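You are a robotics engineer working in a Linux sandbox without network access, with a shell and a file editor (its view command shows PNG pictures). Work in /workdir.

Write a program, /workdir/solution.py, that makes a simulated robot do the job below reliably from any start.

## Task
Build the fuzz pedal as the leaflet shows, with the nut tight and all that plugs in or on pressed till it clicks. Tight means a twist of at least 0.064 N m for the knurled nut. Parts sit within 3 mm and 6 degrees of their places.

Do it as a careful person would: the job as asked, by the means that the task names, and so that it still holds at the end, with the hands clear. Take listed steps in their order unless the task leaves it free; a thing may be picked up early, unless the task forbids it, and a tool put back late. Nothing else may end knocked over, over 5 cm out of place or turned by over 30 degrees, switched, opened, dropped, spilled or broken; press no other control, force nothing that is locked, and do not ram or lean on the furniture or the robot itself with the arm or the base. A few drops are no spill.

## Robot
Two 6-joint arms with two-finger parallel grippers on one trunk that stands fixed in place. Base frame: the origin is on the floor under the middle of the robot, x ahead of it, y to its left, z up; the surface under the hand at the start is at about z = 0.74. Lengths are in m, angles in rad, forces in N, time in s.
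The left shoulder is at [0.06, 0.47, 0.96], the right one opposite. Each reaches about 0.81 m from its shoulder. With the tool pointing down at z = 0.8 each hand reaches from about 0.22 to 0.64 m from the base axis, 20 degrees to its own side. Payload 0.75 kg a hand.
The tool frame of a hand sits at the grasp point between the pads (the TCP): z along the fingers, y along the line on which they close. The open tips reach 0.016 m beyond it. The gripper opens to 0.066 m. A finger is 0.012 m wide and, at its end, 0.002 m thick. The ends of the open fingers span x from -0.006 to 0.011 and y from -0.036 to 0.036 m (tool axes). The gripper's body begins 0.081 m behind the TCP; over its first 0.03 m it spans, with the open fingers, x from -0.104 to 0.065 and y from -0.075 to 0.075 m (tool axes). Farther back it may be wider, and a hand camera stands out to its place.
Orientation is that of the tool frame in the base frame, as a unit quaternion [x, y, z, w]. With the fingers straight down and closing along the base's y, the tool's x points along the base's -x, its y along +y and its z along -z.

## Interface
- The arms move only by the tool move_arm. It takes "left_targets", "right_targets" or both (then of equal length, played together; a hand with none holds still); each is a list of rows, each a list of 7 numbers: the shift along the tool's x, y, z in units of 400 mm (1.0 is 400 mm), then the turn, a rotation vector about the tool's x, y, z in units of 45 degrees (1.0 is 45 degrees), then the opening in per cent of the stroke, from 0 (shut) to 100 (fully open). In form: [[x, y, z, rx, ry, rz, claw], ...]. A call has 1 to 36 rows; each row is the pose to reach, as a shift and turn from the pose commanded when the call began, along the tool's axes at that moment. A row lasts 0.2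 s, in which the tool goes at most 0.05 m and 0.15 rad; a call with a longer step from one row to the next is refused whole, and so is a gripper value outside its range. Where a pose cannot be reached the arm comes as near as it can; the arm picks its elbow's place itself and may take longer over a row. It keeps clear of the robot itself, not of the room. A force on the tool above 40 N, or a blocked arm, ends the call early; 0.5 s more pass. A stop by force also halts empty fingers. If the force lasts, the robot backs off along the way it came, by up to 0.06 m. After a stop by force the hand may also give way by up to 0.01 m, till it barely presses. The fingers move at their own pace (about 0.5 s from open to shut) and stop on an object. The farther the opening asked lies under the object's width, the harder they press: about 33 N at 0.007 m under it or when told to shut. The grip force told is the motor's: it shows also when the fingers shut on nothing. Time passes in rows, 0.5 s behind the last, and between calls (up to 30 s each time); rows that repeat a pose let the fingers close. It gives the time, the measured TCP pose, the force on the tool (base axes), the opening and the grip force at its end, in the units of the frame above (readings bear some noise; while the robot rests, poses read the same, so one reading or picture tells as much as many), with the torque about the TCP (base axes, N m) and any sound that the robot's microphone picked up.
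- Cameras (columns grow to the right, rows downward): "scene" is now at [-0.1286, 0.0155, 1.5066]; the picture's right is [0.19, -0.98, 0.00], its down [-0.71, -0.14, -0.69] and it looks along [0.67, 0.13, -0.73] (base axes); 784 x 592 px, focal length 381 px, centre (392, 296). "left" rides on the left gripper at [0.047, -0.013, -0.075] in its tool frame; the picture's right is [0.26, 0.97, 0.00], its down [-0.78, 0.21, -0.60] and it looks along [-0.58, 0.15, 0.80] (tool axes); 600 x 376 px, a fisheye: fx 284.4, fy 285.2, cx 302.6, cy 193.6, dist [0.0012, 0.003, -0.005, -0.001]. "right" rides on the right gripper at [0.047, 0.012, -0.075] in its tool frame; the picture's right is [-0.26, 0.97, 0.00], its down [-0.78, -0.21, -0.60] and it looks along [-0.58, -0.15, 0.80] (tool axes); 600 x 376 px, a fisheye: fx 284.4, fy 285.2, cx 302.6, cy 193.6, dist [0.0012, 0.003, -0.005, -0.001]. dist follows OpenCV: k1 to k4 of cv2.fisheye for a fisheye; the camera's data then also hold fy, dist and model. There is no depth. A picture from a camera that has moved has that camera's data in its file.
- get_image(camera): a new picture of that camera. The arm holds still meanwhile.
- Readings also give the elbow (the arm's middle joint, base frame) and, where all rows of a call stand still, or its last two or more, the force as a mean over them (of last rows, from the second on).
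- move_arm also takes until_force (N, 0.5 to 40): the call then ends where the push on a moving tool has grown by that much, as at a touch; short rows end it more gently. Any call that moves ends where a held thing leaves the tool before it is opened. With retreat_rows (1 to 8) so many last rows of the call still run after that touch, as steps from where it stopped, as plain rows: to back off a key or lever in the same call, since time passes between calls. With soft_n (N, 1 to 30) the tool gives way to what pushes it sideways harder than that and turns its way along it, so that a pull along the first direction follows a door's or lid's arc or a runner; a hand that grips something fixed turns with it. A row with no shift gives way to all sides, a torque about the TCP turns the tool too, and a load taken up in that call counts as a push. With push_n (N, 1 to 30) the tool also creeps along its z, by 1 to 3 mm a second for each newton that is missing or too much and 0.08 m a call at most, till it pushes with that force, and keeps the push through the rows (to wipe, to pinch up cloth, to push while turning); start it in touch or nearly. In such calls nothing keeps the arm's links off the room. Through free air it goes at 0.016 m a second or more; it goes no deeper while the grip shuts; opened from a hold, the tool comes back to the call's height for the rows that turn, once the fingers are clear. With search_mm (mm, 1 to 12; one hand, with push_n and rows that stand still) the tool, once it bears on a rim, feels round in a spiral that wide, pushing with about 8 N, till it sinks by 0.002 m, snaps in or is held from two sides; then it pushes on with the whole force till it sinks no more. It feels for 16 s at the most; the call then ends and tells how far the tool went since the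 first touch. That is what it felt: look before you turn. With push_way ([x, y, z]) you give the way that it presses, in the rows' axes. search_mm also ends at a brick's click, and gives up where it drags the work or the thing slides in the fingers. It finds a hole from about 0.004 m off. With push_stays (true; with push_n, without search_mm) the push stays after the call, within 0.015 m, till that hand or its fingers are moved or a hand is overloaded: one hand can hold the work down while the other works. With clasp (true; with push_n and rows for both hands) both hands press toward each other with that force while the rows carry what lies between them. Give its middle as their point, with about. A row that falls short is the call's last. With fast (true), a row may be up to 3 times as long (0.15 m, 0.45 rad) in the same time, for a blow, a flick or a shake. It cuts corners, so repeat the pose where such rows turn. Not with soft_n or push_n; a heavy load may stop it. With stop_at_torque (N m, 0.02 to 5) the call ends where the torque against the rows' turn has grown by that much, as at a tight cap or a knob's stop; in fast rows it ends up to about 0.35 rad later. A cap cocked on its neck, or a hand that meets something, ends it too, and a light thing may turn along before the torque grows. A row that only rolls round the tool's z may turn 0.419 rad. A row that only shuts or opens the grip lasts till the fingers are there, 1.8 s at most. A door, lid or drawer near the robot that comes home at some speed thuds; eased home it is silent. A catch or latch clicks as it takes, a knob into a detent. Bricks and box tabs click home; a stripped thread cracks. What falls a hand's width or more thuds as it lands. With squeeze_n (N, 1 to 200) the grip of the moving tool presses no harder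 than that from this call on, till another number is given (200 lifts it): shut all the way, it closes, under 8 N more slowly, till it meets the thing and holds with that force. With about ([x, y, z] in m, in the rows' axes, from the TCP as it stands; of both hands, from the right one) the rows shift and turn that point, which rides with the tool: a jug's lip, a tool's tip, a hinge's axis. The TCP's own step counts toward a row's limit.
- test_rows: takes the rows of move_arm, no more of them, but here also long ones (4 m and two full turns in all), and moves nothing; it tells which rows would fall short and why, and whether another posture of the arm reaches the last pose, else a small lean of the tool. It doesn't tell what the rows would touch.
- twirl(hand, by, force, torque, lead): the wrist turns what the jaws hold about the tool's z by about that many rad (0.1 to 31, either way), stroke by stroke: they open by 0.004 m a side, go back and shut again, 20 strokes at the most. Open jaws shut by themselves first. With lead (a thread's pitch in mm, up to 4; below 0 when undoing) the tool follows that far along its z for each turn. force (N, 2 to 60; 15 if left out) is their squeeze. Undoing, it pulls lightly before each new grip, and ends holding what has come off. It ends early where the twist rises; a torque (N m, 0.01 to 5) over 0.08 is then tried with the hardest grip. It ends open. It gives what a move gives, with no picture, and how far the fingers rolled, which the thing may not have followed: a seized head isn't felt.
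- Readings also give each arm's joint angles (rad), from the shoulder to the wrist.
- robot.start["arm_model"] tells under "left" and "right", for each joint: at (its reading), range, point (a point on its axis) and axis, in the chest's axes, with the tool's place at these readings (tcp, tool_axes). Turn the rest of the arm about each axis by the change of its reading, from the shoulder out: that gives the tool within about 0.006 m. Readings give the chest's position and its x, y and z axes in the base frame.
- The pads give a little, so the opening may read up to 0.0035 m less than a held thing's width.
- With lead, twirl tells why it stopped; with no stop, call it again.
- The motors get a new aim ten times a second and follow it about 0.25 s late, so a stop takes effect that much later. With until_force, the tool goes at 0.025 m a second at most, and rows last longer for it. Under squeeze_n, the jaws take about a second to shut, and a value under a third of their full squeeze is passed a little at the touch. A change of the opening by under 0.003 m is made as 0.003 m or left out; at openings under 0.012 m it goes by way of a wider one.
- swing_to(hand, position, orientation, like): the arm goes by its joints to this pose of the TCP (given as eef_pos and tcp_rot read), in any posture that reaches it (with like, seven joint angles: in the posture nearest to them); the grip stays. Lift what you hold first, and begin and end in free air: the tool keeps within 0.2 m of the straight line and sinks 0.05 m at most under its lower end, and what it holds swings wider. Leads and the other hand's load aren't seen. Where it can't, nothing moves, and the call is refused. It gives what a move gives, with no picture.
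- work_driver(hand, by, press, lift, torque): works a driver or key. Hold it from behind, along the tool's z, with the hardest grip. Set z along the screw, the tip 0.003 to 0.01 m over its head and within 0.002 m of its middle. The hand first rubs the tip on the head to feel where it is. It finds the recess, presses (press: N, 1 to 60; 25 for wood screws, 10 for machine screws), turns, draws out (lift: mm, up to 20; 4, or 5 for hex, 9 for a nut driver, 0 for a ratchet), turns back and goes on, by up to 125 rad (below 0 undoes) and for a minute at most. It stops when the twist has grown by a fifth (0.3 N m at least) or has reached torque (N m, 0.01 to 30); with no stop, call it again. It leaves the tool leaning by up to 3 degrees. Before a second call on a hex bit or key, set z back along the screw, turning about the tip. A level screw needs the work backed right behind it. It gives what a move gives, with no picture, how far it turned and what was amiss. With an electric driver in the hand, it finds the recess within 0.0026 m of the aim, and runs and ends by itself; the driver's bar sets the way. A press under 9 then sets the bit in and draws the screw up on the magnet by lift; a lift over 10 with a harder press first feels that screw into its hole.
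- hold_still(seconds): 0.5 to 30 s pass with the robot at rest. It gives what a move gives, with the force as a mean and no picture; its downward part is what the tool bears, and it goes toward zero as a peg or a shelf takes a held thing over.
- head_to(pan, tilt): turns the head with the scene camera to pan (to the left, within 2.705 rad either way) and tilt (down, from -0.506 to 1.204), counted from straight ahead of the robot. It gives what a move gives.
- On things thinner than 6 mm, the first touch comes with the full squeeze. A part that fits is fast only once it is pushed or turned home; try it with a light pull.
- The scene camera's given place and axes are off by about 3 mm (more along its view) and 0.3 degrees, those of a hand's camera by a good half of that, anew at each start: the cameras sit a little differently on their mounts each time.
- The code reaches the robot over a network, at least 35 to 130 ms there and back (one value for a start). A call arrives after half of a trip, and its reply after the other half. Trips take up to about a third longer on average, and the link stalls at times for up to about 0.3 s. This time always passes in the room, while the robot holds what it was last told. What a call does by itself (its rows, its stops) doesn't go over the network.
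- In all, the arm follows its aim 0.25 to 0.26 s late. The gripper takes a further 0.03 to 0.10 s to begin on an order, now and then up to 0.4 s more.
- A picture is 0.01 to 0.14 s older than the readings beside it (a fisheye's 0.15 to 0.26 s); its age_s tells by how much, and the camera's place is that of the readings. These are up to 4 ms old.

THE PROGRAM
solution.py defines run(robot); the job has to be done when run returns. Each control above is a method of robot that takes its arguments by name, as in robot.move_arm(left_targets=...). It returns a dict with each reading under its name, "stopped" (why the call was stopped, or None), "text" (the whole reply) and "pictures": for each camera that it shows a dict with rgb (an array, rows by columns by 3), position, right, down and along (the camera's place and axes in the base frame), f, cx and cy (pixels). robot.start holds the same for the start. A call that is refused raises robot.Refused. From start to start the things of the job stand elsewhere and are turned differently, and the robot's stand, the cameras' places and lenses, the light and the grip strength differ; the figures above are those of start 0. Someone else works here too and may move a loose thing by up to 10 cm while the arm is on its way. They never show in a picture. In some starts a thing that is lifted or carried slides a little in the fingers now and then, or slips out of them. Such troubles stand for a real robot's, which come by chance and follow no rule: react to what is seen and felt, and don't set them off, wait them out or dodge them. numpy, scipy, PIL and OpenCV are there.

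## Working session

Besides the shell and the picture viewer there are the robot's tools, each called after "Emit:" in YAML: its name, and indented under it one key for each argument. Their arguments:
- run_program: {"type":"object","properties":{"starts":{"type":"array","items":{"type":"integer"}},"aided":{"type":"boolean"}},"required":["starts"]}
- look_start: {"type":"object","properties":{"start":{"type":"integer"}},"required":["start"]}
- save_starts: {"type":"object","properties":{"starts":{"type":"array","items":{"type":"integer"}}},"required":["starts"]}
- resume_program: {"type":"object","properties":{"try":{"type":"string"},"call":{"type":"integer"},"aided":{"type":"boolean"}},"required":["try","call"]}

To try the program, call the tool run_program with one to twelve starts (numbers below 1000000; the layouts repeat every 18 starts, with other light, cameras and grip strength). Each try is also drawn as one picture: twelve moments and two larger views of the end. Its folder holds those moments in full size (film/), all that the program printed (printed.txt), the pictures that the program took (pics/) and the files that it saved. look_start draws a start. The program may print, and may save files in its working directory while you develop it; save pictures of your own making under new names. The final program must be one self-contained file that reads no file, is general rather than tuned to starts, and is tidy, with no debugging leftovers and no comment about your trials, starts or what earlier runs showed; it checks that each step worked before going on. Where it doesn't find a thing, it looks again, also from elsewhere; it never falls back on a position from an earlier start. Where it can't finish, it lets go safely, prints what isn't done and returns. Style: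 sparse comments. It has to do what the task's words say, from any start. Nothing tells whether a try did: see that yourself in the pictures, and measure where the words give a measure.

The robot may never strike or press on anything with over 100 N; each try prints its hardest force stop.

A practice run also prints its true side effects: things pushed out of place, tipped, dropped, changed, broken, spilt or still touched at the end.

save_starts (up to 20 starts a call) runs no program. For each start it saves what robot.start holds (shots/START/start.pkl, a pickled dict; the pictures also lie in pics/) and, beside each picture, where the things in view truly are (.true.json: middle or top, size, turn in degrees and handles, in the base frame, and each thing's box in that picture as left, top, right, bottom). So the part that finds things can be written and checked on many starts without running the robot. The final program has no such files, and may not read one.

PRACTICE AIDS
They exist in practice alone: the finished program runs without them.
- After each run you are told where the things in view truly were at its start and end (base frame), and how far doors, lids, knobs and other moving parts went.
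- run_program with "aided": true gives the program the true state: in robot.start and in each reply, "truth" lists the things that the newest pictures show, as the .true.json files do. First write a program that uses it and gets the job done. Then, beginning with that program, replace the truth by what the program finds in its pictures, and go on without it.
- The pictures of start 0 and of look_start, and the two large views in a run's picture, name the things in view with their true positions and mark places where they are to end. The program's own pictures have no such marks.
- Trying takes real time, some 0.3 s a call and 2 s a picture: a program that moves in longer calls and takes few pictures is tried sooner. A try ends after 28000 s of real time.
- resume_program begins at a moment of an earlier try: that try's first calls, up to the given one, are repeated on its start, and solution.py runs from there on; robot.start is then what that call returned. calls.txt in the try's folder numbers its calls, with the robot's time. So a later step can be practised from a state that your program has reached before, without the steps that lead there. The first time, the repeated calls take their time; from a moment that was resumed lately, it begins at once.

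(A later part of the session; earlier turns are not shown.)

```bash
cd /workdir && cat src/c_parts.py src/d_vision.py
```

```text
# ---------------------------------------------------------------- the kit (mm; +y is the pedal's knob end)

SOLID = dict(creases=True, rounding=0.4)
BOARD_Y, BOARD_Z, COVER_Z = 15.5, 14.0, 5.0
SOCKETS = {"red pot": (-13.5, 38.5, 20.8, 20.8), "yellow pot": (13.5, 38.5, 20.8, 20.8),
           "blue pot": (0, 14.5, 20.8, 20.8), "white jack": (-14.5, -9.5, 22.8, 19.8),
           "black jack": (14.5, -9.5, 22.8, 19.8), "switch": (0, -37.5, 21.8, 21.8),
           "transistor 1": (-18.5, -37.5, 14.8, 14.8), "transistor 2": (18.5, -37.5, 14.8, 14.8)}
COVER_HOLES = [(-13.5, 54, 8), (13.5, 54, 8), (0, 30, 8), (0, -22, 12.5)]
UPRIGHT, UPSIDE_DOWN = np.eye(3), rot_x(pi)


class Hold:
    """Where fingers may pinch a part: along one of its axes or any way round (None), tips by depths under centre.

    play is by how many degrees the part may sit askew between them.
    """

    def __init__(self, centre, axis, width, depths, merit=0.0, play=1.0):
        self.centre, self.axis, self.width = np.array(centre) * MM, axis, width * MM
        self.depths, self.merit, self.play = np.array(depths) * MM, merit, play


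class Part:
    """A kind of part: its model, its holds, its place on the base, and the ways it can lie on the table.

    area is that of its key colour in mm2; turns counts its equivalent turns about its axis (0: round);
    it is let go drop mm over its place, and meets what takes it entry mm over that; bears is the push in N
    that can be given through a grip on it.
    """

    def __init__(self, prisms, key, area, holds, place=(0, 0, 0), entry=0.0, yaw=0.0, turns=1, rests=(UPRIGHT,),
                 drop=0.0, clicks=True, bears=26):
        self.model, self.key, self.area, self.holds, self.turns, self.rests = Model(prisms), key, area, holds, turns, rests
        self.place, self.entry, self.drop = pose(np.array(place) * MM, rot_z(yaw)), entry * MM, drop * MM
        self.clicks, self.bears = clicks, bears


def base_prisms():
    posts = [(s * 20, y) for s in (-1, 1) for y in (61.1, 30, -30.2)] + [(0, 6), (0, -22)]
    return ([box(0, 0, 0, 4.7, 60, 146, "plate", trust=0), box(0, 0, 4.7, COVER_Z, 60, 146, "steel", trust=0.4),
             box(0, 0, COVER_Z, 8, 53.8, 140.2, "plate", trust=0.3)] +
            frame(0, -54.8, 8, 12.4, 52.6, 30.5, 1.8, 1.5, "black") +
            [disc(y, -x, 8, BOARD_Z, 7.2, "brass", sides=6, turn=rot_z(pi / 2)) for x, y in posts] +
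            [disc(s * 20, 30, BOARD_Z, 19.6, 3.9, "brass", top=3.4, sides=8) for s in (-1, 1)] +
            [box(25.1, -54.8 + s * 6.4, 8, 20, 0.8, 5.8, "brass", trust=0.5) for s in (-1, 1)])


def board_prisms():
    colours = {"switch": "purple", "transistor": "gold"}
    prisms = [box(0, 0, 0, 2, 52, 105, "board")]
    for name, (x, y, wx, wy) in SOCKETS.items():
        prisms += frame(x, y, 2, 5.8, wx, wy, 2.25, 1.5, colours.get(name.split()[0], name.split()[0]))
    return prisms + [disc(s * 20, 14.5, 2, 2.05, 4.8, "hole", sides=10, trust=0.5) for s in (-1, 1)]


def cover_prisms():
    return [box(0, 0, 0, 30, 60, 146, "orange", **SOLID)] + [disc(x, y, 30, 30.05, w, "hole") for x, y, w in COVER_HOLES]


def make_kit():
    def socket(name, z=BOARD_Z + 2):
        return SOCKETS[name][0], SOCKETS[name][1] + BOARD_Y, z

    def ring(z0, z1, width, colour, **kw):
        return [disc(0, 0, z0, z1, width, colour, **kw)] + [disc(0, 0, z, z + 0.02, 12.5, "gap") for z in (z1, z0 - 0.02)]

    def square(z, width, depths, **kw):
        return [Hold((0, 0, z), axis, width, depths, **kw) for axis in (0, 1)]

    def lengthwise(length, depth):
        return [Hold((0, 0, length / 2), 2, length, [depth, depth - 2.5], -1)]

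    on_side, on_face = rot_y(pi / 2), (rot_x(pi / 2), rot_x(-pi / 2))
    kit = {
        "base": Part(base_prisms(), "brass", 40,
                     [Hold((0, -3, 3.5), 0, 60, [2.5]), Hold((0, -8, 11), 1, 35.8, [2], -0.3)]),
        "battery": Part([box(-4.85, 0, 0, 17, 35.3, 26, "teal", **SOLID), box(17.65, 0, 0, 17, 9.7, 26, "cream", **SOLID),
                         box(17.5, 0, -0.05, 0.1, 9.6, 25.6, "teal", trust=0)] +
                        [box(24, s * 6.4, 5.5, 11.5, 3, 6, "steel", trust=0) for s in (-1, 1)], "teal", 900,
                        [Hold((0, 0, 11), 1, 26, [5.5, 3]), Hold((1.5, 0, 8.5), 0, 48, [3], -1)],
                        (-1.5, -54.8, 8), 4.4, rests=(UPRIGHT, *on_face, UPSIDE_DOWN)),
        "board": Part(board_prisms(), "board", 3000,
                      [Hold((0, y, 1), 0, 52, [3.5], -abs(y) / 30) for y in (0, 14, -9)] + [Hold((0, -7, 3), 0, 52, [2], -1.5)],
                      (0, BOARD_Y, BOARD_Z), 6),
        "switch": Part([box(0, 0, 0, 15, 17, 17, "purple", **SOLID), disc(0, 0, 15, 28.5, 11.6, "steel", trust=0.3),
                        disc(0, 0, 28.5, 34.5, 7, "steel", trust=0, sides=8), disc(0, 0, 34.5, 41, 9.4, "steel", trust=0.3)],
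                       "purple", 380, square(8.5, 17, [5.5, 3.5, 1.5]) + lengthwise(41, 4), socket("switch"), 3.8, turns=4,
                       rests=(rot_y(98 * DEG), UPRIGHT)),
        "cover": Part(cover_prisms(), "orange", 9000,
                      [Hold((0, y, 22), 0, 60, [8], -abs(y) / 40) for y in (0, -20, 20)] +
                      [Hold((0, 0, 15), 0, 60, [5], -0.6), Hold((0, 0, 15), 2, 30, [-18], -1)],
                      (0, 0, COVER_Z), 26, rests=(UPRIGHT, on_side), clicks=False),
        "washer": Part(ring(0, 1.6, 22, "white"), "white", 240,
                       [Hold((0, 0, 0.8), None, 22, [depth], merit) for depth, merit in ((4, 0), (0.3, -3))],
                       socket("switch", COVER_Z + 30), 18, turns=0, drop=4.5, clicks=False),
        "nut": Part(ring(0, 8, 20.6, "black"), "black", 280, [Hold((0, 0, 4.5), None, 20.6, [3])],
                    socket("switch", COVER_Z + 33), 9.5, turns=0, rests=(UPRIGHT, on_side), drop=9.5, clicks=False),
        "cap": Part([disc(0, 0, 0, 10.6, 21, "green"), disc(0, 0, 10.6, 12.1, 21, "green", top=18.8, creases=True)],
                    "green", 380, [Hold((0, 0, 7), None, 21, [4])], socket("switch", 51), 6, turns=0, rests=(UPRIGHT, on_side), bears=8)}
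    for name in ("transistor 1", "transistor 2"):
        kit[name] = Part([box(0, 0, 0, 5.6, 10, 10, "gold", **SOLID), disc(0, 0, 5.6, 14, 8.8, "brass", sides=16, rounding=0.6)],
                         "gold", 150, square(5.5, 10, [4, 3]) + square(9.2, 8.8, [2], merit=-1.5, play=6) + lengthwise(14, 3),
                         socket(name), 3.8, turns=4, rests=(rot_y(93 * DEG), UPRIGHT, UPSIDE_DOWN))
    for colour, yaw in (("white", pi), ("black", 0)):
        kit[f"{colour} jack"] = Part(
            [box(0, 0, 0, 15, 18, 15, colour, **SOLID), disc(-7.5, 0, 9, 12.2, 7.6, "steel", turn=on_side, sides=10, trust=0.3),
             disc(-7.5, 0, 12.2, 12.25, 7, "hole", turn=on_side, sides=10, trust=0.3)],
            colour, 320, [Hold((0, 0, 8), 1, 15, [5, 3, 1]), Hold((1.6, 0, 8), 0, 21.2, [5], -1)], socket(f"{colour} jack"), 3.8, yaw,
            rests=(UPRIGHT, rot_y(-pi / 2)))
    for colour in ("blue", "yellow", "red"):
        kit[f"{colour} pot"] = Part(
            [box(0, 0, 0, 14, 16, 16, colour, **SOLID), disc(0, 0, 14, 20, 7.2, "steel", sides=12, trust=0.3),
             disc(0, 0, 20, 34, 6.2, "steel", sides=12, trust=0.3)],
            colour, 340, square(8, 16, [5, 3, 1]) + lengthwise(34, 5), socket(f"{colour} pot"), 3.8, turns=4,
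            rests=(on_side, UPRIGHT))
        kit[f"{colour} knob"] = Part(
            [disc(0, 0, 0, 15.2, 18.6, colour, top=16.9), disc(0, 0, 15.2, 16, 16.9, colour, top=15.4)],
            colour, 340, [Hold((0, 0, 9), None, 18.2, [7, 5, 3])], socket(f"{colour} pot", 37), 13,
            rests=(UPRIGHT, rot_y(93 * DEG)), bears=20)
    return kit


KIT = make_kit()
ORDER = ["battery", "board", "transistor 1", "transistor 2", "black jack", "white jack", "blue pot", "yellow pot", "red pot",
         "switch", "cover", "washer", "nut", "cap", "blue knob", "yellow knob", "red knob"]
STANDS = {"washer": Model([box(0, 0, -13, -10, 36, 36, "wood", trust=0.5), box(0, 0, -10, 0, 8, 28, "wood", creases=True)]),
          "board": Model([box(0, 0, -13, -10, 48, 113, "wood", trust=0.3)] +
                         [box(0, s * 38, -10, 0, 30, 8, "wood", trust=0.3, creases=True) for s in (-1, 1)])}
ON_STAND = {name: Part(KIT[name].model.prisms + stand.prisms, KIT[name].key, KIT[name].area, [], turns=KIT[name].turns or 2)
            for name, stand in STANDS.items()}


class Mark:
    """What tells apart poses that share an outline: points of the part, and how they stand out in View.look.

    The poses are count turns about its axis, also turned over if a height is given; the points may lie depth inside it.
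    """

    def __init__(self, points, measure, count, height=None, depth=1.5):
        self.points, self.measure, self.depth = np.array(points) * MM, measure, depth * MM
        sides = [pose()] + ([pose([0, 0, height * MM], UPSIDE_DOWN)] if height else [])
        self.poses = [side @ pose(R=rot_z(2 * pi * k / count)) for side in sides for k in range(count)]


def pale(look):
    return -np.hypot(look[:, 0], look[:, 1])


def dappled(look):
    return np.linalg.norm(np.diff(look[:, :3], axis=0), axis=1)


def contrast_over(least):
    return lambda look: np.abs(np.diff(look[:, 2])) - least


MARKS = {"knob": Mark(grid([0], np.linspace(2.5, 6.5, 9), [16]), pale, 120),
         "jack": Mark(grid([12], np.linspace(-5, 5, 15), [11]), contrast_over(0.055), 2),
         "washer": Mark(np.vstack([grid([-4, 4], np.linspace(-13, 13, 14), [-2, -5, -8]), grid([-3, 0, 3], [-14, 14], [-2, -5, -8])]),
                        lambda look: -look[:, 2], 4)}
ALIKE = {"jack": (0, 90, 180, 270), "nut": (0, 180), "washer": (0, 180)}
SPOKES = [rot_z(k * pi / 4)[:, 0] * r for k in range(8) for r in (1, 7)]
UNDERSIDES = {"knob": Mark(SPOKES, contrast_over(0.5), 1, 16),
              "cap": Mark([rot_z(k * pi / 8)[:, 0] * r for k in range(16) for r in (4, 5)], lambda look: look[:, 3] - 0.07, 1, 12.1),
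              "cover": Mark([[x, y, 29] + spoke * w / 8.5 for x, y, w in COVER_HOLES for spoke in SPOKES] +
                            [[x, 6, 18.5] + spoke[::-1] for x in (-30, 30) for spoke in SPOKES * 3],
                            dappled, 2, 30, np.repeat([60, 1.5], [4 * len(SPOKES), 6 * len(SPOKES)]))}


def finger_model(s):
    def section(x0, x1, y0, y1, z):
        return np.array([[x0, s * y0, z], [x1, s * y0, z], [x1, s * y1, z], [x0, s * y1, z]])

    a = np.arange(12) * pi / 6
    knuckle = np.c_[19.5 + 10 * np.cos(a), 0 * a, -53 + 10 * np.sin(a)]
    return Model([Prism(section(-1.7, 8.2, -0.1, 1.45, 16.6), section(-23, 20.2, 5.8, 28, -43.5), "finger"),
                  Prism(knuckle + [0, s * 6, 0], knuckle + [0, s * 25, 0], "finger", trust=0),
                  box(3, s * 17, -90, -43, 46, 22, "finger", trust=0)])


FINGERS = {s: finger_model(s) for s in (-1, 1)}
FINGERTIP = np.array([3.25, 0, 16.6]) * MM


def fingers(gap):
    return [Body(f"finger {s}", model, pose([0, s * gap / 2, 0])) for s, model in FINGERS.items()]

# ---------------------------------------------------------------- pictures and model fitting

def tint(rgb):
    """Two log colour ratios and the log brightness."""
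    c = np.log(np.maximum(rgb, 0) + 8.0)
    return np.stack([c[..., 0] - c[..., 1], (c[..., 0] + c[..., 1]) / 2 - c[..., 2], c.mean(-1)], -1)


TINTS = tint(np.array(list(PALETTE.values()), float))
BARE, FINGER_COLOUR, BLACK, WHITE = (COLOURS.index(c) for c in ("table", "finger", "black", "white"))


def agreement(look, colour):
    """How well (-1 to 1) pixels of View.look go with a colour of the palette."""
    a, b, level = look[..., 0], look[..., 1], look[..., 2]
    name, (ta, tb, _) = COLOURS[colour], TINTS[colour]
    vivid = ramp(np.hypot(a, b), *((0.5, 0.8) if name == "orange" else (0.13, 0.33)))
    if name == "gap":
        return np.full_like(a, 0.4)
    if hypot(ta, tb) > 0.4:
        return 2 * vivid * np.exp(-(wrap(np.arctan2(b, a) - atan2(tb, ta)) / (17 * DEG)) ** 2) - 1
    if name == "hole":
        return 2 * ramp(-level, 0, 0.6) - 1
    if name == "black":
        return 2 * ramp(-level, 0.1, 0.55) * (1 - vivid) - 1
    if name in ("white", "cream"):
        return 1.5 * ramp(level, -0.05, 0.25) * (1 - ramp(np.hypot(a, b), 0.3, 0.5)) - 0.5
    if name == "steel":
        return (1.6 * ramp(look[..., 3], 0.03, 0.12) - 0.6) * (1 - vivid) - 0.3 * vivid
    return 0.4 - 1.4 * vivid


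class View(Placed):
    """A picture with its camera's pose T; riders are bodies given in the camera's frame."""

    def __init__(self, picture, balance=(1.0, 1.0, 1.0)):
        axes = np.array([picture[k] for k in ("right", "down", "along")], float).T
        self.T = pose(picture["position"], Rotation.from_matrix(axes).as_matrix())
        self.focal = np.array([picture["f"], picture.get("fy", picture["f"])])
        self.middle = np.array([picture["cx"], picture["cy"]]) - 0.5
        self.dist = picture.get("dist")
        self.picture, self.raw, self.balance = picture, picture["rgb"], np.float32(balance)
        self.size = np.array(self.raw.shape[1::-1])
        self.riders, self.others = [], []

    def bend(self, theta):
        k = self.dist
        return 1 + theta ** 2 * (k[0] + theta ** 2 * (k[1] + theta ** 2 * (k[2] + theta ** 2 * k[3])))

    def project(self, points):
        x = (np.asarray(points) - self.T[:3, 3]) @ self.T[:3, :3]
        if self.dist is None:
            return self.middle + self.focal * x[..., :2] / np.maximum(x[..., 2:], 1e-3)
        r = np.hypot(x[..., 0], x[..., 1])[..., None] + 1e-12
        theta = np.minimum(np.arctan2(r, x[..., 2:]), 1.6)
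        return self.middle + self.focal * x[..., :2] / r * theta * self.bend(theta)

    def rays(self, uv):
        x = (np.asarray(uv, float) - self.middle) / self.focal
        if self.dist is None:
            return unit(np.concatenate([x, np.ones_like(x[..., :1])], -1)) @ self.T[:3, :3].T
        r = theta = np.hypot(x[..., 0], x[..., 1])[..., None] + 1e-12
        for _ in range(3):
            theta = r / self.bend(theta)
        return np.concatenate([x / r * np.sin(theta), np.cos(theta)], -1) @ self.T[:3, :3].T

    def on_level(self, uv, z):
        rays = self.rays(uv)
        return self.T[:3, 3] + rays * (z - self.T[2, 3]) / np.minimum(rays[..., 2:], -1e-3)

    def inside(self, uv, margin=3):
        ok = ((uv > margin) & (uv < self.size - 1 - margin)).all(-1)
        return ok if self.dist is None else ok & (np.linalg.norm(uv - self.middle, axis=-1) < 0.97 * self.focal[0] - margin)

    def sample(self, uv):
        uv = np.float32(uv)
        x0, y0 = np.clip(uv.reshape(-1, 2).min(0) - 3, 0, self.size - 4).astype(int)
        x1, y1 = np.maximum(uv.reshape(-1, 2).max(0) + 4, [x0 + 4, y0 + 4]).astype(int)
        return cv2.remap(np.float32(self.raw[y0:y1, x0:x1]), uv[..., 0] - np.float32(x0), uv[..., 1] - np.float32(y0),
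                         cv2.INTER_CUBIC, borderMode=cv2.BORDER_REPLICATE) * self.balance

    def blockers(self):
        return [b.at(self.T @ b.T) for b in self.riders] + self.others

    @cached_property
    def clear(self):
        """The pixels that show neither the lens's rim nor the fingers."""
        uv = np.stack(np.meshgrid(np.arange(1.5, self.size[0], 4), np.arange(1.5, self.size[1], 4)), -1)
        free = cast(self.riders, np.zeros(3), self.rays(uv.reshape(-1, 2)) @ self.T[:3, :3])[1] < 0
        free = cv2.erode(np.uint8(free.reshape(uv.shape[:2]) & self.inside(uv, 0)), np.ones((3, 3), np.uint8))
        return cv2.resize(free, tuple(self.size), interpolation=cv2.INTER_NEAREST) > 0

    @cached_property
    def look(self):
        """Per pixel: two colour ratios, brightness against the table nearby, and roughness."""
        look = tint(cv2.GaussianBlur(np.float32(self.raw), (0, 0), 0.6) * self.balance)
        level = look[::4, ::4, 2]
        grey = np.float32(self.clear[::4, ::4] & (np.hypot(look[::4, ::4, 0], look[::4, ::4, 1]) < 0.2))
        weight, spread = grey, 0.022 * self.focal[0] / max(self.T[2, 3] - TABLE, 0.12) / 4
        for _ in range(3):
            table = (cv2.GaussianBlur(level * weight, (0, 0), spread) + 5e-3) / (cv2.GaussianBlur(weight, (0, 0), spread) + 1e-3)
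            weight = grey / (1 + ((level - table) / 0.15) ** 4)
        level = look[..., 2].copy()
        look[..., 2] -= cv2.resize(table, tuple(self.size))
        return np.dstack([look, cv2.GaussianBlur(np.abs(level - cv2.GaussianBlur(level, (0, 0), 2)), (0, 0), 0.8)])

    def colours_at(self, bodies, uv):
        """Depth, body index, prism index and colour index that the models predict at these pixels."""
        bodies = list(bodies) + self.blockers()
        depth, which, prism = cast(bodies, self.T[:3, 3], self.rays(uv))
        colour = np.full(len(uv), BARE)
        for i in np.unique(which[which >= 0]):
            colour[which == i] = bodies[i].model.colours[prism[which == i]]
        return depth, which, prism, colour


class Outline:
    """Points on the edges of a body that a view can see, with the colours expected on either side."""

    def __init__(self, view, body, scene, spacing=2.5):
        self.view, self.body, model = view, body, body.model
        eye = apply(inv(body.T), view.T[:3, 3])
        facing = np.einsum("efj,ej->ef", model.normals, eye - model.points[model.edges[:, 0]]) > 0
        sharp = (model.normals[:, 0] * model.normals[:, 1]).sum(1) < 0.7
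        crease = facing.all(1) & sharp & model.creases[model.owner]
        edge = np.nonzero((facing[:, 0] != facing[:, 1]) | crease)[0]
        ends = view.project(apply(body.T, model.points))[model.edges[edge]]
        length = np.minimum(np.linalg.norm(ends[:, 1] - ends[:, 0], axis=1), 500) + 1e-9
        total = np.cumsum(length)
        along = np.arange(spacing / 2, total[-1], spacing)
        k = np.searchsorted(total, along)
        edge, share = edge[k], 1 - (total[k] - along) / length[k]
        a, b = model.points[model.edges[edge]].transpose(1, 0, 2)
        points = a + (b - a) * share[:, None]
        world = apply(body.T, points)
        uv = view.project(world)
        outward = model.normals[edge].sum(1)
        grazing = unit(np.where(crease[edge, None], outward, np.cross(b - a, points - eye)))
        grazing *= np.sign((grazing * outward).sum(1))[:, None]
        rounded = points + (model.rounding[model.owner] * sharp)[edge, None] * (grazing - outward)
        normal = unit(view.project(apply(body.T, points + (b - a) * 0.01)) - uv)[:, ::-1] * [1, -1]
        inward = view.project(apply(body.T, points + (model.centres[model.owner[edge]] - points) * 0.01)) - uv
        normal *= -np.sign((normal * inward).sum(1))[:, None]
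        keep = np.nonzero(view.inside(uv))[0]
        edge, points, world, uv, normal = (v[keep] for v in (edge, rounded, world, uv, normal))
        n = len(uv)
        scene = [body] + [s for s in scene if s.name != body.name]
        depth, which, prism, colour = view.colours_at(scene, np.vstack([uv - 0.4 * normal, uv + 0.9 * normal]))
        range_ = np.linalg.norm(world - view.T[:3, 3], axis=1)
        crease = crease[edge]
        keep = (which[:n] == 0) & (prism[:n] == model.owner[edge]) & (colour[n:] != FINGER_COLOUR)
        keep &= (crease | (colour[:n] != colour[n:])) & ((depth[n:] > range_ * 0.985) | (which[n:] == 0))
        keep &= model.trust[model.owner[edge]] > 0
        self.points, self.normal = points[keep], normal[keep]
        self.uv = view.project(apply(body.T, self.points))
        self.inner, self.outer = colour[:n][keep], colour[n:][keep]
        self.trust = model.trust[model.owner[edge[keep]]] * np.where(crease[keep], 0.5, 1.0)

    def responses(self, reach, shift=0.0):
        """Offsets along the normals, the gradient there, and how well it fits the expected change of colour."""
        t = np.arange(-reach - 1.5, reach + 1.6, 0.5)
        line = (self.uv + shift)[:, None] + t[:, None] * self.normal[:, None]
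        side = self.normal[:, None, ::-1] * [0.8, -0.8]
        rgb = self.view.sample(np.vstack([line - side, line, line + side])).reshape(3, *line.shape[:2], 3).mean(0)
        gradient = np.linalg.norm(rgb[:, 4:-2] - rgb[:, 2:-4], axis=-1)
        level = rgb.mean(-1)
        strength = gradient / (20 + (level[:, 6:] + level[:, :-6]) / 2)
        look = tint(rgb) * [1, 1, 0.3]
        change = look[:, :-6] - look[:, 6:]
        expected = (TINTS[self.inner] - TINTS[self.outer]) * [1, 1, 0.3]
        agree = np.einsum("ntc,nc->nt", change, unit(expected)) / (np.linalg.norm(change, axis=-1) + 0.03)
        coloured = np.linalg.norm(expected[:, :2], axis=1) > 0.3
        dark = (self.inner == BLACK) != (self.outer == BLACK)
        floor = np.where(coloured, 0.0, np.where(dark, 0.3, 0.8))[:, None]
        return t[3:-3], gradient, np.clip(1.4 * agree, floor, 1) * strength ** 2 / (strength ** 2 + 0.1 ** 2)

    def match(self, reach):
        """For each point the offset of the picture's edge, and the match's quality."""
        t, gradient, score = self.responses(reach + 0.5)
        peak = (gradient[:, 1:-1] >= gradient[:, :-2]) & (gradient[:, 1:-1] > gradient[:, 2:])
        merit = peak * score[:, 1:-1] * np.exp(-(t[1:-1] / reach) ** 2) * gradient[:, 1:-1] ** 0.5
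        i, k = np.arange(len(merit)), merit.argmax(1) + 1
        a, b, c = gradient[i, k - 1], gradient[i, k], gradient[i, k + 1]
        self.miss = t[k] + np.clip(0.25 * (a - c) / np.minimum(a - 2 * b + c, -1e-6), -0.25, 0.25)
        self.quality = score[i, k] * (merit.max(1) > 0)

    @property
    def confirmed(self):
        return self.quality * np.exp(-(self.miss / 0.9) ** 2)

    def slopes(self):
        """World points, and how far each edge point moves along its normal per metre in the world."""
        world = apply(self.body.T, self.points)
        uv = self.view.project(world)
        moved = self.view.project(world[:, None] + np.eye(3) * 1e-5) - uv[:, None]
        return world, np.einsum("nkc,nc->nk", moved, self.normal) / 1e-5, ((uv - self.uv) * self.normal).sum(1)
```

```bash
cd /workdir && cat src/e_fit.py; sed -n 1,416p src/g_find.py | cut -c1-150
```

```text
class Fit:
    """Moves bodies and cameras until the models' edges lie on the pictures' edges."""

    def __init__(self, scene=()):
        self.scene, self.nodes, self.priors, self.pairs, self.outlines = list(scene), [], [], [], []

    def free(self, node, shift, turn, parent=None, mean=None, axes=np.eye(3)):
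        """Lets node move about mean (its pose in parent), with spreads in mm and degrees along axes."""
        if node not in self.nodes:
            self.nodes.append(node)
        if mean is None:
            mean = node.T if parent is None else inv(parent.T) @ node.T
        spread = np.r_[np.ones(3) * shift * MM, np.ones(3) * turn * DEG]
        self.priors.append((node, parent, mean, np.kron(np.eye(2), axes.T) / spread[:, None]))
        return self

    def see(self, views, bodies):
        self.pairs += itertools.product(views, bodies)
        return self

    def trace(self, reach):
        bodies = list({b.name: b for b in self.scene + [b for _, b in self.pairs]}.values())
        self.outlines = [Outline(view, body, bodies) for view, body in self.pairs]
        self.outlines = [o for o in self.outlines if len(o.uv) >= 6]
        for outline in self.outlines:
            outline.match(reach)

    def columns(self, node):
        return slice(6 * self.nodes.index(node), 6 * self.nodes.index(node) + 6)

    def edge_rows(self, outline, scale):
        world, slope, moved = outline.slopes()
        nodes = [node for node in (outline.body, outline.view) if node in self.nodes]
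        J = np.hstack([np.c_[slope, np.cross(world - node.T[:3, 3], slope)] * (1 if node is outline.body else -1)
                       for node in nodes])
        miss = outline.miss - moved
        weight = outline.trust * outline.quality / (1 + (miss / scale) ** 2) ** 2
        weight /= 0.45 ** 2 * (1 + weight.sum() / 200)
        return np.r_[tuple(self.columns(node) for node in nodes)], J, miss, weight

    def prior_rows(self, node, parent, mean, root):
        base = np.eye(4) if parent is None else parent.T
        turn = base[:3, :3].T
        J = np.zeros((6, 6 * len(self.nodes)))
        J[:, self.columns(node)] = np.kron(np.eye(2), turn)
        if parent in self.nodes:
            block = -np.kron(np.eye(2), turn)
            block[:3, 3:] = turn @ np.cross(np.eye(3), node.T[:3, 3] - base[:3, 3])
            J[:, self.columns(parent)] = block
        return root @ J, -root @ offset(inv(base) @ node.T, mean)

    def normal_equations(self, scale):
        H, g = np.zeros((6 * len(self.nodes),) * 2), np.zeros(6 * len(self.nodes))
        for prior in self.priors:
            J, miss = self.prior_rows(*prior)
            H, g = H + J.T @ J, g + J.T @ miss
        for outline in self.outlines:
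            k, J, miss, weight = self.edge_rows(outline, scale)
            # Blur swells or shrinks a whole outline alike; that must not pass for a change of distance.
            swell, total = J.T @ weight, weight.sum() + 1 / 0.15 ** 2
            H[np.ix_(k, k)] += (J.T * weight) @ J - np.outer(swell, swell) / total
            g[k] += J.T @ (weight * miss) - swell * (weight @ miss) / total
        return H, g

    def step(self, scale):
        self.information, g = self.normal_equations(scale)
        step = np.linalg.solve(self.information, g)
        for node in self.nodes:
            node.shift(step[self.columns(node)])

    def solve(self, reaches=(4, 2.5, 1.5, 1.5)):
        for reach in reaches:
            self.trace(reach)
            for scale in (1.0, 0.7, 0.55):
                self.step(scale * reach)
        self.trace(1.5)
        return self

    def support(self, weights=lambda outline: outline.trust):
        """The share of the outlines that the pictures confirm."""
        return sum(o.confirmed @ weights(o) for o in self.outlines) / (sum(weights(o).sum(0) for o in self.outlines) + 4)

    def least_support(self):
        """The support for the edges along the body or for those across it, whichever is less."""
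        return np.min(self.support(lambda o: o.trust[:, None] * unit(o.slopes()[1] @ o.body.T[:3, :2]) ** 2))


def best_shift(outlines, reach):
    """The shift in the picture, in pixels, that lays these outlines of one view best on its edges."""
    steps = np.arange(-reach, reach + 0.1)
    shifts = grid(steps, steps)
    total, count = np.zeros(len(shifts)), 1e-9
    for outline in outlines:
        t, _, score = outline.responses(1.5 * reach)
        k = np.rint((outline.normal @ shifts.T - t[0]) * 2).astype(int)
        total += outline.trust @ np.take_along_axis(score, k, 1)
        count += outline.trust.sum()
    total = total / count - 0.1 * (shifts ** 2).sum(1) / reach ** 2
    return shifts[total.argmax()]



# ---------------------------------------------------------------- finding the parts

WORK_AREA = np.array([[0.14, -0.58], [0.78, 0.5]])
FAR = 0.42


def blobs(view, key):
    """Patches of a colour: pixel, place over the table, area in mm2, and whether all of it shows."""
    mask = np.uint8((agreement(view.look, COLOURS.index(key)) > 0) & view.clear)
    mask = cv2.morphologyEx(mask, cv2.MORPH_CLOSE, np.ones((3, 3), np.uint8))
    _, labels, stats, centres = cv2.connectedComponentsWithStats(mask)
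    cut = set(np.unique(labels[cv2.dilate(np.uint8(~view.clear), np.ones((3, 3), np.uint8)) > 0]))
    places = view.on_level(centres, TABLE + 8 * MM)
    ranges = np.linalg.norm(places - view.T[:3, 3], axis=1)
    areas = stats[:, cv2.CC_STAT_AREA] * (ranges / MM / view.focal[0]) ** 2
    wanted = (stats[:, cv2.CC_STAT_AREA] >= 10) & (ranges < FAR) & (places[:, :2] > WORK_AREA[0]).all(1) & (places[:, :2] < WORK_AREA[1]).all(1)
    return [(centres[i], places[i], areas[i], i not in cut) for i in np.nonzero(wanted)[0] if i]


def clusters(points, radius):
    """Index lists of the points that lie together, the fullest first."""
    points, groups = np.array(points).reshape(-1, 3), []
    near = np.linalg.norm(points[:, None] - points, axis=2) < radius
    while near.any():
        groups.append(np.nonzero(near[near.sum(1).argmax()])[0])
        near[groups[-1]] = near[:, groups[-1]] = False
    return groups


def resting(model, R, place):
    """The pose of a model that lies on the table, turned by R, with its main piece over place."""
    return pose([*(place[:2] - (R @ model.centres[0])[:2]), TABLE - (model.points @ R[2]).min()], R)


class Patch:
    """What a view shows on a level grid round a place, to be compared with a model laid there."""

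    def __init__(self, view, model, key, place, reach, scene):
        self.eye, self.key = view.T[:3, 3], COLOURS.index(key)
        self.cell = min(model.radius / 14, 2.5 * MM)
        self.margin = int(reach / self.cell)
        half = int(1.15 * (model.radius + min(model.radius, 0.015)) / self.cell) + self.margin
        steps = np.arange(-half, half + 1) * self.cell
        points = place + np.stack(np.meshgrid(steps, steps, [0]), -1)[:, :, 0]
        uv = np.float32(view.project(points))
        rays = unit(points - self.eye)
        others = [body for body in scene + view.others if np.linalg.norm(body.centre - place) < body.model.radius + 2 * half * self.cell]
        self.seen = np.float32((cv2.remap(np.uint8(view.clear), uv, None, cv2.INTER_NEAREST) > 0) &
                               (cast(others, self.eye, rays.reshape(-1, 3))[1] < 0).reshape(uv.shape[:2]))
        inner = slice(self.margin, len(steps) - self.margin)
        self.rays, look = rays[inner, inner], cv2.remap(view.look, uv, None, cv2.INTER_LINEAR)
        slack = np.ones((3, 3) if model.large else (1, 1), np.uint8)
        self.agree = {c: cv2.dilate(np.float32(agreement(look, c)), slack) * self.seen for c in {*model.colours, self.key, BARE}}

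    def compare(self, body):
        """For each shift of the body: its likeness, and the share of it in sight."""
        depth, prism = body.model.cast(apply(inv(body.T), self.eye), self.rays.reshape(-1, 3) @ body.T[:3, :3])
        colour = np.where(prism < 0, -1, body.model.colours[prism]).reshape(self.rays.shape[:2])
        # Only the top of a white thing is brighter than the table.
        height = np.where(colour == WHITE, depth.reshape(colour.shape) * self.rays[..., 2], -1)
        colour[(colour == WHITE) & (height < height.max() - 0.7 * MM)] = BARE
        shape = np.uint8(colour >= 0)
        ring = np.float32(cv2.dilate(shape, np.ones((7, 7), np.uint8)) - cv2.dilate(shape, np.ones((3, 3), np.uint8)))
        layers = {c: np.float32(colour == c) for c in np.unique(colour[colour >= 0])}
        weights = {c: (layer.sum() + 10) ** -0.5 for c, layer in layers.items()}
        total = sum(weights[c] * layers[c].sum() for c in layers)
        likeness = sum(cv2.matchTemplate(self.agree[c], layers[c] * weights[c], cv2.TM_CCORR) for c in layers) / total
        likeness -= cv2.matchTemplate(np.maximum(self.agree[self.key], 0), ring, cv2.TM_CCORR) / ring.sum()
        return likeness, cv2.matchTemplate(self.seen, np.float32(shape), cv2.TM_CCORR) / shape.sum()


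def best_views(views, place, scene, count, favoured):
    def merit(view):
        uv = view.project(place + np.array([[0, 0, 0], [1, 0, 0], [-1, 0, 0], [0, 1, 0], [0, -1, 0]]) * 0.012)
        uv = uv[view.inside(uv)]
        shown = (view.colours_at(scene, uv)[1] < 0).sum() if len(uv) else 0
        distance = np.linalg.norm(place - view.T[:3, 3])
        return shown ** 2 / distance * (distance < FAR) * (1 if view in favoured else 0.4)

    merits = np.array([merit(view) for view in views])
    return [views[i] for i in np.argsort(-merits)[:count] if merits[i] > 0.3 * merits.max()]


def likeness(views, body, key, scene):
    """How well the colours of the pictures go with a body."""
    place = apply(body.T, body.model.centres[0])
    sums = np.sum([Patch(view, body.model, key, place, 0, scene).compare(body) for view in views], 0).ravel()
    return sums[0] / (sums[1] + 0.1)


def fit_lying(views, body, scene, reaches, rise=0.3, tilt=0.5):
    """Fits a body whose height and tilt are known within so many mm and degrees; gives how well the pictures bear it out."""
    fit = Fit(scene).free(body, [8, 8, rise], [tilt, tilt, 15]).see(views, [body])
    for view in views[1:]:
        fit.free(view, *((0.5, 0.15) if view.arm is views[0].arm else (1.5, 0.3)))
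    before = [view.T for view in views]
    fit.solve(reaches)
    for view, T in zip(views, before):
        view.T = T
    return fit.support()


def fit_pedal(views, pedal, scene):
    """The fit and pose of the pedal in close views. Its parallel edges can trap a fit, so a poor one is begun anew round about."""
    def trial(shift):
        body = pedal.at(pedal.T @ pose([*shift, 0]))
        flat = pose([*body.T[:2, 3], TABLE], rot_z(heading(body.T[:, 0])))
        fit = Fit(scene).see(views, [body]).free(body, [3, 3, 1], [0.5, 0.5, 2], mean=flat).solve((6, 4, 2.5, 1.5))
        return fit.least_support(), fit, body.T

    first = best = trial([0, 0])
    if first[0] < 0.42:
        best = max((trial(shift * MM) for shift in grid([-3, 0, 3], np.arange(-12, 13, 3))), key=SCORE)
    return (best if best[0] > max(first[0] + 0.04, 0.26) else first)[1:]


def orient(views, body, scene, marks=MARKS):
    """Turns a body that stands till its mark, if it has one, lies where the views show it; gives by what margin."""
    mark, scores = marks.get(body.name.split()[-1]), []
    if not mark or max((body.T @ P)[2, 2] for P in mark.poses) < 0.9 and not body.model.large:
        return 0.0
    for P in mark.poses:
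        values, world = [[-1e-9]], apply(body.T @ P, mark.points)
        for view in views:
            uv = view.project(world)
            depth, which = view.colours_at([body.at(body.T @ P)] + scene, uv)[:2]
            slack = np.where(which == 0, mark.depth, 1.5 * MM)
            shown = view.inside(uv) & (depth > np.linalg.norm(world - view.T[:3, 3], axis=1) - slack)
            if shown.any():
                values.append(mark.measure(cv2.remap(view.look, np.float32(uv[None, shown]), None, cv2.INTER_LINEAR)[0]))
        scores.append(np.concatenate(values).mean())
    if len(scores) < 5: print("      orient", body.name, np.array(scores))  #D
    body.T = body.T @ mark.poses[np.argmax(scores)]
    return max(scores) - np.median(scores)


def pointer_angle(view, knob):
    """By how much the pale line on a knob's top is turned from where its pose has it."""
    along, across = np.arange(2, 6.3, 0.25), np.arange(-2, 2.1, 0.2)

    def paleness(angle):
        points = grid(across, along, [16]) @ rot_z(angle).T * MM
        look = cv2.remap(view.look, np.float32(view.project(apply(knob.T, points))[None]), None, cv2.INTER_LINEAR)[0]
        vivid = np.hypot(look[:, 0], look[:, 1]).reshape(len(along), -1)
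        return ramp(-vivid / np.percentile(vivid, 75), -0.8, -0.3) + 1e-9

    angle = max(np.arange(-pi, pi, 6 * DEG), key=lambda angle: paleness(angle)[:, np.abs(across) < 0.7].sum())
    weights = paleness(angle)
    return angle - np.clip(np.polyfit(along, weights @ across / weights.sum(1), 1)[0], -0.2, 0.2)


def recognise(views, judges, name, part, place, reach, scene, lift=0.0):
    """The best pose of a part within reach of a place, as (score, body); its colours are scored in the judges' views."""
    model, guesses = part.model, []
    for R in part.rests:
        middle = apply(resting(model, R, place), model.centres[0]) + lift * UP
        patches = [Patch(view, model, part.key, middle, reach, scene) for view in views]
        cell, margin, odd = patches[0].cell, patches[0].margin, 0.08 * (R is not part.rests[0])
        turns = part.turns if abs(R[2, 2]) > 0.9 else 1
        count = int(2.6 * model.radius / cell / turns) if turns else 1
        for yaw in np.arange(count) * 2 * pi / (count * (turns or 1)):
            body = Body(name, model, raised(resting(model, rot_z(yaw) @ R, place), lift))
            alike, shown = np.sum([patch.compare(body) for patch in patches], 0)
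            score = alike / (shown + 0.3 * len(views))
            row, column = np.unravel_index(score.argmax(), score.shape)
            body.shift(np.array([column - margin, row - margin, 0, 0, 0, 0]) * cell)
            guesses.append((score.max() - odd, odd, body))
    guesses.sort(key=lambda guess: -guess[0])
    pixels = np.clip(1.5 * cell * views[0].focal[0] / np.linalg.norm(place - views[0].T[:3, 3]), 3, 8)
    results = []
    for score, odd, body in guesses:
        if score < max(guesses[0][0] - 0.12, 0) or len(results) == 4:
            break
        if all(np.abs(body.points - other.points).max() > 0.45 * model.radius for _, other in results):
            support = fit_lying(views, body, scene, (pixels, 0.6 * pixels, 1.8))
            results.append(((support + likeness(judges, body, part.key, scene)) / 2 - odd, body))
    return max(results, key=SCORE, default=(0.0, None))


def find_parts(views, parts, scene):
    """Looks for these parts (name: Part) wherever the views show their colours; gives name: (score, body)."""
    found, scene = {}, list(scene)
    for key in ("orange", "board", "brass", "teal", "purple", "green", "red", "blue", "yellow", "gold", "white", "black"):
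        names = [name for name, part in parts.items() if part.key == key]
        if not names:
            continue
        area, large = parts[names[0]].area, parts[names[0]].model.large
        seeds = [(view, place) for view in views for uv, place, size, _ in blobs(view, key)
                 if min(0.2 * area, 300) < size < 2.5 * area and view.colours_at(scene, uv[None])[1][0] < 0]
        results, sure = [], []
        for group in clusters([place for _, place in seeds], 0.06 if large else 0.012)[:4 + 2 * len(names)]:
            place, showing = np.mean([seeds[i][1] for i in group], 0), [seeds[i][0] for i in group]
            chosen = best_views(views, place, scene, 2 if large else 3, showing)
            judges = best_views(views, place, scene, 7, views) if large else chosen
            here = [recognise(chosen, judges, name, parts[name], place, 0.06 if large else 0.01, scene) for name in names if chosen]
            results += [result for result in here if result[1]]
            sure += [body.name for score, body in here if score > 0.6 and score == max(s for s, _ in here)]
            if all(sure.count(name) > (name.startswith("transistor") and len(names) > 1) for name in names):
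                break
        for score, body in sorted(results, key=lambda result: -result[0]):
            taken = any(other.distance(body.centre[None])[0] < 4 * MM for other in scene)
            if score > 0.28 and body.name not in found and not taken:
                found[body.name] = score, body
                scene.append(body)
    return found


class Surplus:
    """For each colour, by how much it goes better with the pixels of a view than the known bodies do."""

    def __init__(self, view, scene):
        look, clear = view.look[::2, ::2], view.clear[::2, ::2]
        depth, _, _, expected = view.colours_at(scene, grid(np.arange(0, view.size[0], 2), np.arange(0, view.size[1], 2)))
        agree = np.array([agreement(look, colour) for colour in range(len(COLOURS))])
        about = [cv2.dilate(np.uint8(expected == colour).reshape(clear.shape), np.ones((3, 3))) for colour in range(len(COLOURS))]
        self.view, self.depth, self.clear = view, np.where(clear, depth.reshape(clear.shape), 0), clear
        self.agree, self.gain = agree, (agree - np.where(about, agree, -1).max(0)) * clear

    def at(self, points):
        """The rows and columns of points, and their ranges (infinite where hidden)."""
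        column, row = np.moveaxis(np.clip(self.view.project(points) / 2 + 0.5, 0, self.view.size / 2 - 1).astype(int), -1, 0)
        ranges = np.linalg.norm(points - self.view.T[:3, 3], axis=-1)
        return row, column, np.where((ranges < self.depth[row, column] + 2 * MM) & (points[..., 2] > TABLE - 2 * MM), ranges, np.inf)

    def tally(self, model, centres, turns):
        """For each pose of a model: the gain over the part of the picture that it covers, and the mean agreement there."""
        ways, points, colours = model.aspects
        k = (np.einsum("pij,pi->pj", turns, self.view.T[:3, 3] - centres) @ ways.T).argmax(1)
        row, column, ranges = self.at((points[k] - model.centre) @ turns.transpose(0, 2, 1) + centres[:, None])
        size, where = (colours[k] >= 0) / ranges ** 2, (colours[k], row, column)
        return (self.gain[where] * size).sum(1), (self.agree[where] * size).sum(1) / (size.sum(1) + 100)


def find_stray(views, name, part, place, scene, hints):
    """The best pose of a part near a place, at any height and tilt, as (score, body); hints are tried as well."""
    model, key, rng = part.model, COLOURS.index(part.key), np.random.default_rng(0)
    clues, steps = [Surplus(view, scene) for view in views], np.arange(-0.07, 0.071, 0.004)
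    space = grid(place[0] + steps, place[1] + steps, TABLE + np.arange(0.004, 0.066, 0.004))
    votes = 0
    for clue in clues:
        row, column, _ = clue.at(space)
        votes += np.sqrt(cv2.GaussianBlur(np.float32(ramp(clue.gain[key], 0.3, 1)), (0, 0), 250 * model.radius))[row, column]
    odds = (votes + 1e-3) ** 8
    centres = space[rng.choice(len(space), 2500, p=odds / odds.sum())]
    turns = Rotation.random(len(centres), rng).as_matrix()
    turns[:1200] = [rot_z(rng.uniform(0, 2 * pi)) @ part.rests[k % len(part.rests)] for k in range(1200)]

    def merit(centres, turns):
        return sum(clue.tally(model, centres, turns)[0] for clue in clues)

    merits = merit(centres, turns)
    for count, spread in zip((500, 250, 120, 60, 60, 40, 40, 40, 40, 40), np.geomspace(0.25, 0.04, 10)):
        best = np.argsort(-merits)[:count]
        centres, turns, merits = centres[best], turns[best], merits[best]
        for _ in range(max(2, 400 // count)):
            tried = (centres + rng.normal(0, 0.6 * spread * model.radius, (count, 3)),
                     Rotation.from_rotvec(rng.normal(0, spread, (count, 3))).as_matrix() @ turns)
            gains = merit(*tried)
            better = gains > merits
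            centres[better], turns[better], merits[better] = tried[0][better], tried[1][better], gains[better]
    results, guesses = [], []
    for i in np.argsort(-merits):
        body = Body(name, model, pose(centres[i] - turns[i] @ model.centre, turns[i]))
        if len(guesses) < 6 and merits[i] > max(0.7 * merits.max(), 0) and not any(same_pose(body, other) for other in guesses):
            guesses.append(body)
    for body in guesses + [Body(name, model, hint.T) for hint in hints if hint and np.linalg.norm(hint.centre - place) < 0.08]:
        support = fit_lying(views, body, scene, (6, 4, 2.5, 1.5), 4, 10)
        body.perched = any(other.gap_to(body.points).min() < 2 * MM for other in scene)
        if not body.perched:
            axis = np.abs(body.T[2, :3]).argmax()
            flat = uprighting(body.T[:3, axis] * body.T[2, axis]) @ body.T[:3, :3]
            body.T = resting(model, flat, apply(body.T, model.centres[0]))
            support = fit_lying(views, body, scene, (4, 2.5, 1.5))
        alike = np.mean([clue.tally(model, body.centre[None], body.T[None, :3, :3])[1] for clue in clues])
        alike += 0.3 * body.perched  # What it lies on shades and tints it.
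        results.append((support - 0.07 - np.clip(support - alike, 0, 0.1 if model.large else 1) / 2, body))
        print("      stray", round(support, 2), round(alike, 2), body.centre * 1e3, body.T[2, :3])  #D
    return max(results, key=SCORE, default=(0.0, None))


def rolled(body, degrees):
    """The pose of a body after a turn about the x axis through the middle of its main piece."""
    return body.T @ pose(body.model.centres[0], rot_x(degrees * DEG)) @ pose(-body.model.centres[0])


def same_pose(a, b):
    return a.distance(b.points).max() < min(0.15 * a.model.radius, 3 * MM) and angle_between(a.T[:3, 2], b.T[:3, 2]) < 0.3


def find_lost(views, name, part, place, scene, hints, dropped):
    """The best pose of a part as (score, body): on the table wherever the last views show it, or anyhow near a place."""
    ways = [(part, scene)]
    if name in STANDS and not dropped:
        ways.append((ON_STAND[name], [other for other in scene if other.name != f"{name} stand"]))
    score, body = max((find_parts(views[-6:], {name: kind}, others).get(name, (0, None)) for kind, others in ways), key=SCORE)
    near = best_views(views, place, [], 3, views)
    if score < (0.62 if dropped else 0.48) and len(near) > 1:
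        if part.model.large:
            hints = hints + [recognise(near[:2], near, name, part, place, 0.06, [], lift)[1] for lift in (0.008, 0.018, 0.028)]
        rival, stray = find_stray(near, name, part, place, scene, [body, *hints])
        if rival > score:
            score, body = rival, body if body and same_pose(body, stray) else stray
    if body:
        body.T = max((rolled(body, turn) for turn in ALIKE.get(name.split()[-1], [0])), key=lambda T: T[2, 2])
        orient(near, body, scene, UNDERSIDES)
    return score, body


class Spot(Outline):
    """A point seen at a pixel, in the guise of an outline."""

    def __init__(self, view, body, uv):
        self.view, self.body, self.points, self.uv, self.normal = view, body, np.zeros((2, 3)), np.array([uv, uv]), np.eye(2)
        self.miss, self.trust, self.quality = np.zeros(2), np.full(2, 0.3), np.ones(2)


class Calibration(Fit):
    """A fit in which each view is tied to its arm, whose joints read wrong by unknown offsets."""

    def __init__(self, views, scene=()):
        super().__init__(scene)
        self.views, self.arms = views, list(dict.fromkeys(view.arm for view in views))
        self.nodes = views + self.arms

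    def normal_equations(self, scale):
        H, g = super().normal_equations(scale)
        root = 1 / np.repeat([0.6 * MM, 0.003], 3)
        for view in self.views:
            k = np.r_[self.columns(view), self.columns(view.arm)]
            J = np.c_[np.eye(6), -view.arm.jacobian(view.read + view.arm.offsets, view.arm.mount)] * root[:, None]
            H[np.ix_(k, k)] += J.T @ J
            g[k] -= J.T @ (root * offset(view.T, view.arm.camera(view.read)))
        for arm in self.arms:
            k = self.columns(arm)
            H[k, k] += np.eye(6) / 0.03 ** 2
            g[k] -= arm.offsets / 0.03 ** 2
        return H, g


def calibrate_roughly(views):
    """Finds the joint offsets that make the views agree on where the coloured patches are."""
    keys = {"red": 340, "yellow": 340, "blue": 340, "purple": 380, "green": 380, "gold": 150, "teal": 900}
    seen = {key: [(view, uv) for view in views for uv, _, area, whole in blobs(view, key) if whole and 0.5 < area / size < 1.6]
            for key, size in keys.items()}
    for radius, scale in ((0.045, 12), (0.025, 6), (0.012, 3), (0.008, 2)):
        fit = Calibration(views)
        for sightings in seen.values():
            places = [view.on_level(uv, TABLE + 8 * MM) for view, uv in sightings]
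            for group in clusters(places, radius):
                if len(group) > 1:
                    mark = Body("mark", None, pose(np.mean([places[i] for i in group], 0)))
                    fit.free(mark, [50, 50, 1.5], 1)
                    fit.outlines += [Spot(sightings[i][0], mark, sightings[i][1]) for i in group]
        for factor in (2, 1.4, 1, 1):
            fit.step(factor * scale)


def calibrate_finely(views, bodies):
    fit = Calibration(views, bodies)
    for body in bodies:
        fit.free(body, [50, 50, 0.3], [0.3, 0.3, 10])
        fit.see([view for view in views if np.linalg.norm(body.centre - view.T[:3, 3]) < 0.34], [body])
    return fit.solve((3, 2, 1.5))


def find_kit(views):
    """Finds the parts, calibrates the arms on the plainest, then looks anew for the rest."""
    calibrate_roughly(views)
    kit = KIT | ON_STAND
    plain = {name: part for name, part in kit.items() if part.key not in ("white", "black", "gold")}
    found = {name: result for name, result in find_parts(views, plain, []).items() if result[0] > 0.5}
    calibrate_finely(views, [body for _, body in found.values()])
    rest = {name: part for name, part in kit.items() if name not in found}
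    found |= find_parts(views, rest, [body for _, body in found.values()])
    calibrate_finely(views, [body for score, body in found.values() if score > 0.4])
    return found


def balance_colours(views):
    """Sets each camera's gains so that the table comes out mid grey."""
    table = grid(np.linspace(0.3, 0.6, 15), np.linspace(-0.2, 0.2, 15), [TABLE])
    pixels = []
    for view in views:
        uv = view.project(table)
        u, v = uv[view.inside(uv)].astype(int).T
        pixels.append(view.raw[v, u][view.clear[v, u]] + 1.0)
    pixels = np.vstack(pixels)
    level = pixels.mean(1, keepdims=True)
    return PALETTE["table"][0] / (np.median(level) * np.median(pixels / level, 0))


def fit_mount(views):
    """The camera's pose on the hand, from where it sees the fingers in all these views."""
    eye, pair = copy.copy(views[0]), fingers(views[0].gap)
    eye.T, eye.riders = eye.arm.mount, []
    eye.raw = np.sort([view.raw for view in views], axis=0)[len(views) // 2:-2].mean(0)
    fit = Fit().free(eye, 2.5, 0.2)
    steps = np.arange(-8, 8.1, 0.8) * MM
    shifts = grid(steps, steps, steps)
    contrast = 0
    for finger in pair:
        outline = Outline(eye, finger, pair, spacing=6)
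        uv = eye.project(apply(finger.T, outline.points) - shifts[:, None])
        contrast += (eye.sample(uv + 3 * outline.normal) - eye.sample(uv - 3 * outline.normal)).mean((1, 2))
    eye.shift(np.r_[shifts[contrast.argmax()], 0, 0, 0])
    for reach in (4, 3, 2, 1.5):
        fit.outlines = [Outline(eye, finger, pair, spacing=1.5) for finger in pair]
        for outline in fit.outlines:
            outline.inner[:] = BLACK
            outline.trust *= np.where(outline.points[:, 2] > -0.015, 1, 0.1)
            outline.match(reach)
        for scale in (1.0, 0.7):
            fit.step(scale * reach)
    return eye.T
```

```bash
cd /workdir && rm -rf src_bak12 && cp -r src src_bak12 && python3 dev/final.py && python3 -m py_compile solution.py && cp solution.py dev/final_v2.py && grep -n "#" solution.py | grep -v "# ----" ; grep -n -E "open\(|pickle|import os|truth|note\(|checkpoint|LAST" solution.py; tail -50 solution.py
```

```text
undefined set()
2533 lines; longest 144 ; prints [2405, 2484, 2531]
736:            # Blur swells or shrinks a whole outline alike; that must not pass for a change of distance.
1090:        # Only the top of a white thing is brighter than the table.
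1305:        alike += 0.3 * body.perched  # What it lies on shades and tints it.
1877:MISHAPS = Trouble, ValueError, LookupError, cv2.error  # A picture that shows too little can upset a fit.
1964:                score -= 4 * max(self.bench.outside(body.centre), 0)  # The floor beyond the table can pass for a large part.
2379:        arm.grip(0, LIGHT if free else FIRM)  # A long turn in a firm grip levers the switch out of its socket.
        if not self.mend(nearest[:1] * 2 + nearest[1:] + nearest[:2]):
            print(f"A part near the {name} came loose and was not heard to click in again.")
            self.excused += self.unlatched

    def add(self, name):
        """Fits a part, anew if it does not sit right, and sees to it that all is still clicked in."""
        self.misfits, self.rolls, self.pedal.vouched = 0, 0, False
        for chances in (2, 1, 0):
            self.persist(f"fitting the {name}", lambda: name in self.fitted or self.fit(name), 36)
            if not KIT[name].clicks:
                self.persist(f"checking the {name}", lambda: self.verify(name))
            if name == "nut" and self.sure:
                self.persist("tightening the nut", self.screw, 22)
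            self.planner.assemble(self.fitted)
            if self.sure or KIT[name].clicks and self.mend([name] * 2):
                break
            if not chances:
                raise Stuck(f"the {name} does not sit right")
            self.disown(name)
        self.secure(name)

    def build(self):
        self.survey()
        self.persist("placing the base", self.arrange)
        for name in ORDER:
            self.add(name)

    def leave(self):
        """Sets down what is still held, where it came from or else right below, and parks the hand."""
        arm = self.active
        if arm and (arm.load or self.troubled):
            with suppress(*MISHAPS):
                self.back_off()
        if arm and arm.load:
            with suppress(Trouble):
                arm.line(raised(arm.tool, self.bench.lift_needed(apply(raised(arm.tool, -1), arm.load.points), None) - 1.015), learn=0)
            with suppress(Trouble):
                self.let_go(self.move)
        for _ in range(3):
            with suppress(Trouble):
                self.use(None)


def run(robot):
    job = Job(robot)
    try:
        job.build()
    except Exception as problem:
        print(f"Not done: {problem}. Still to do: {', '.join(job.undone)}.")
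    job.leave()
```

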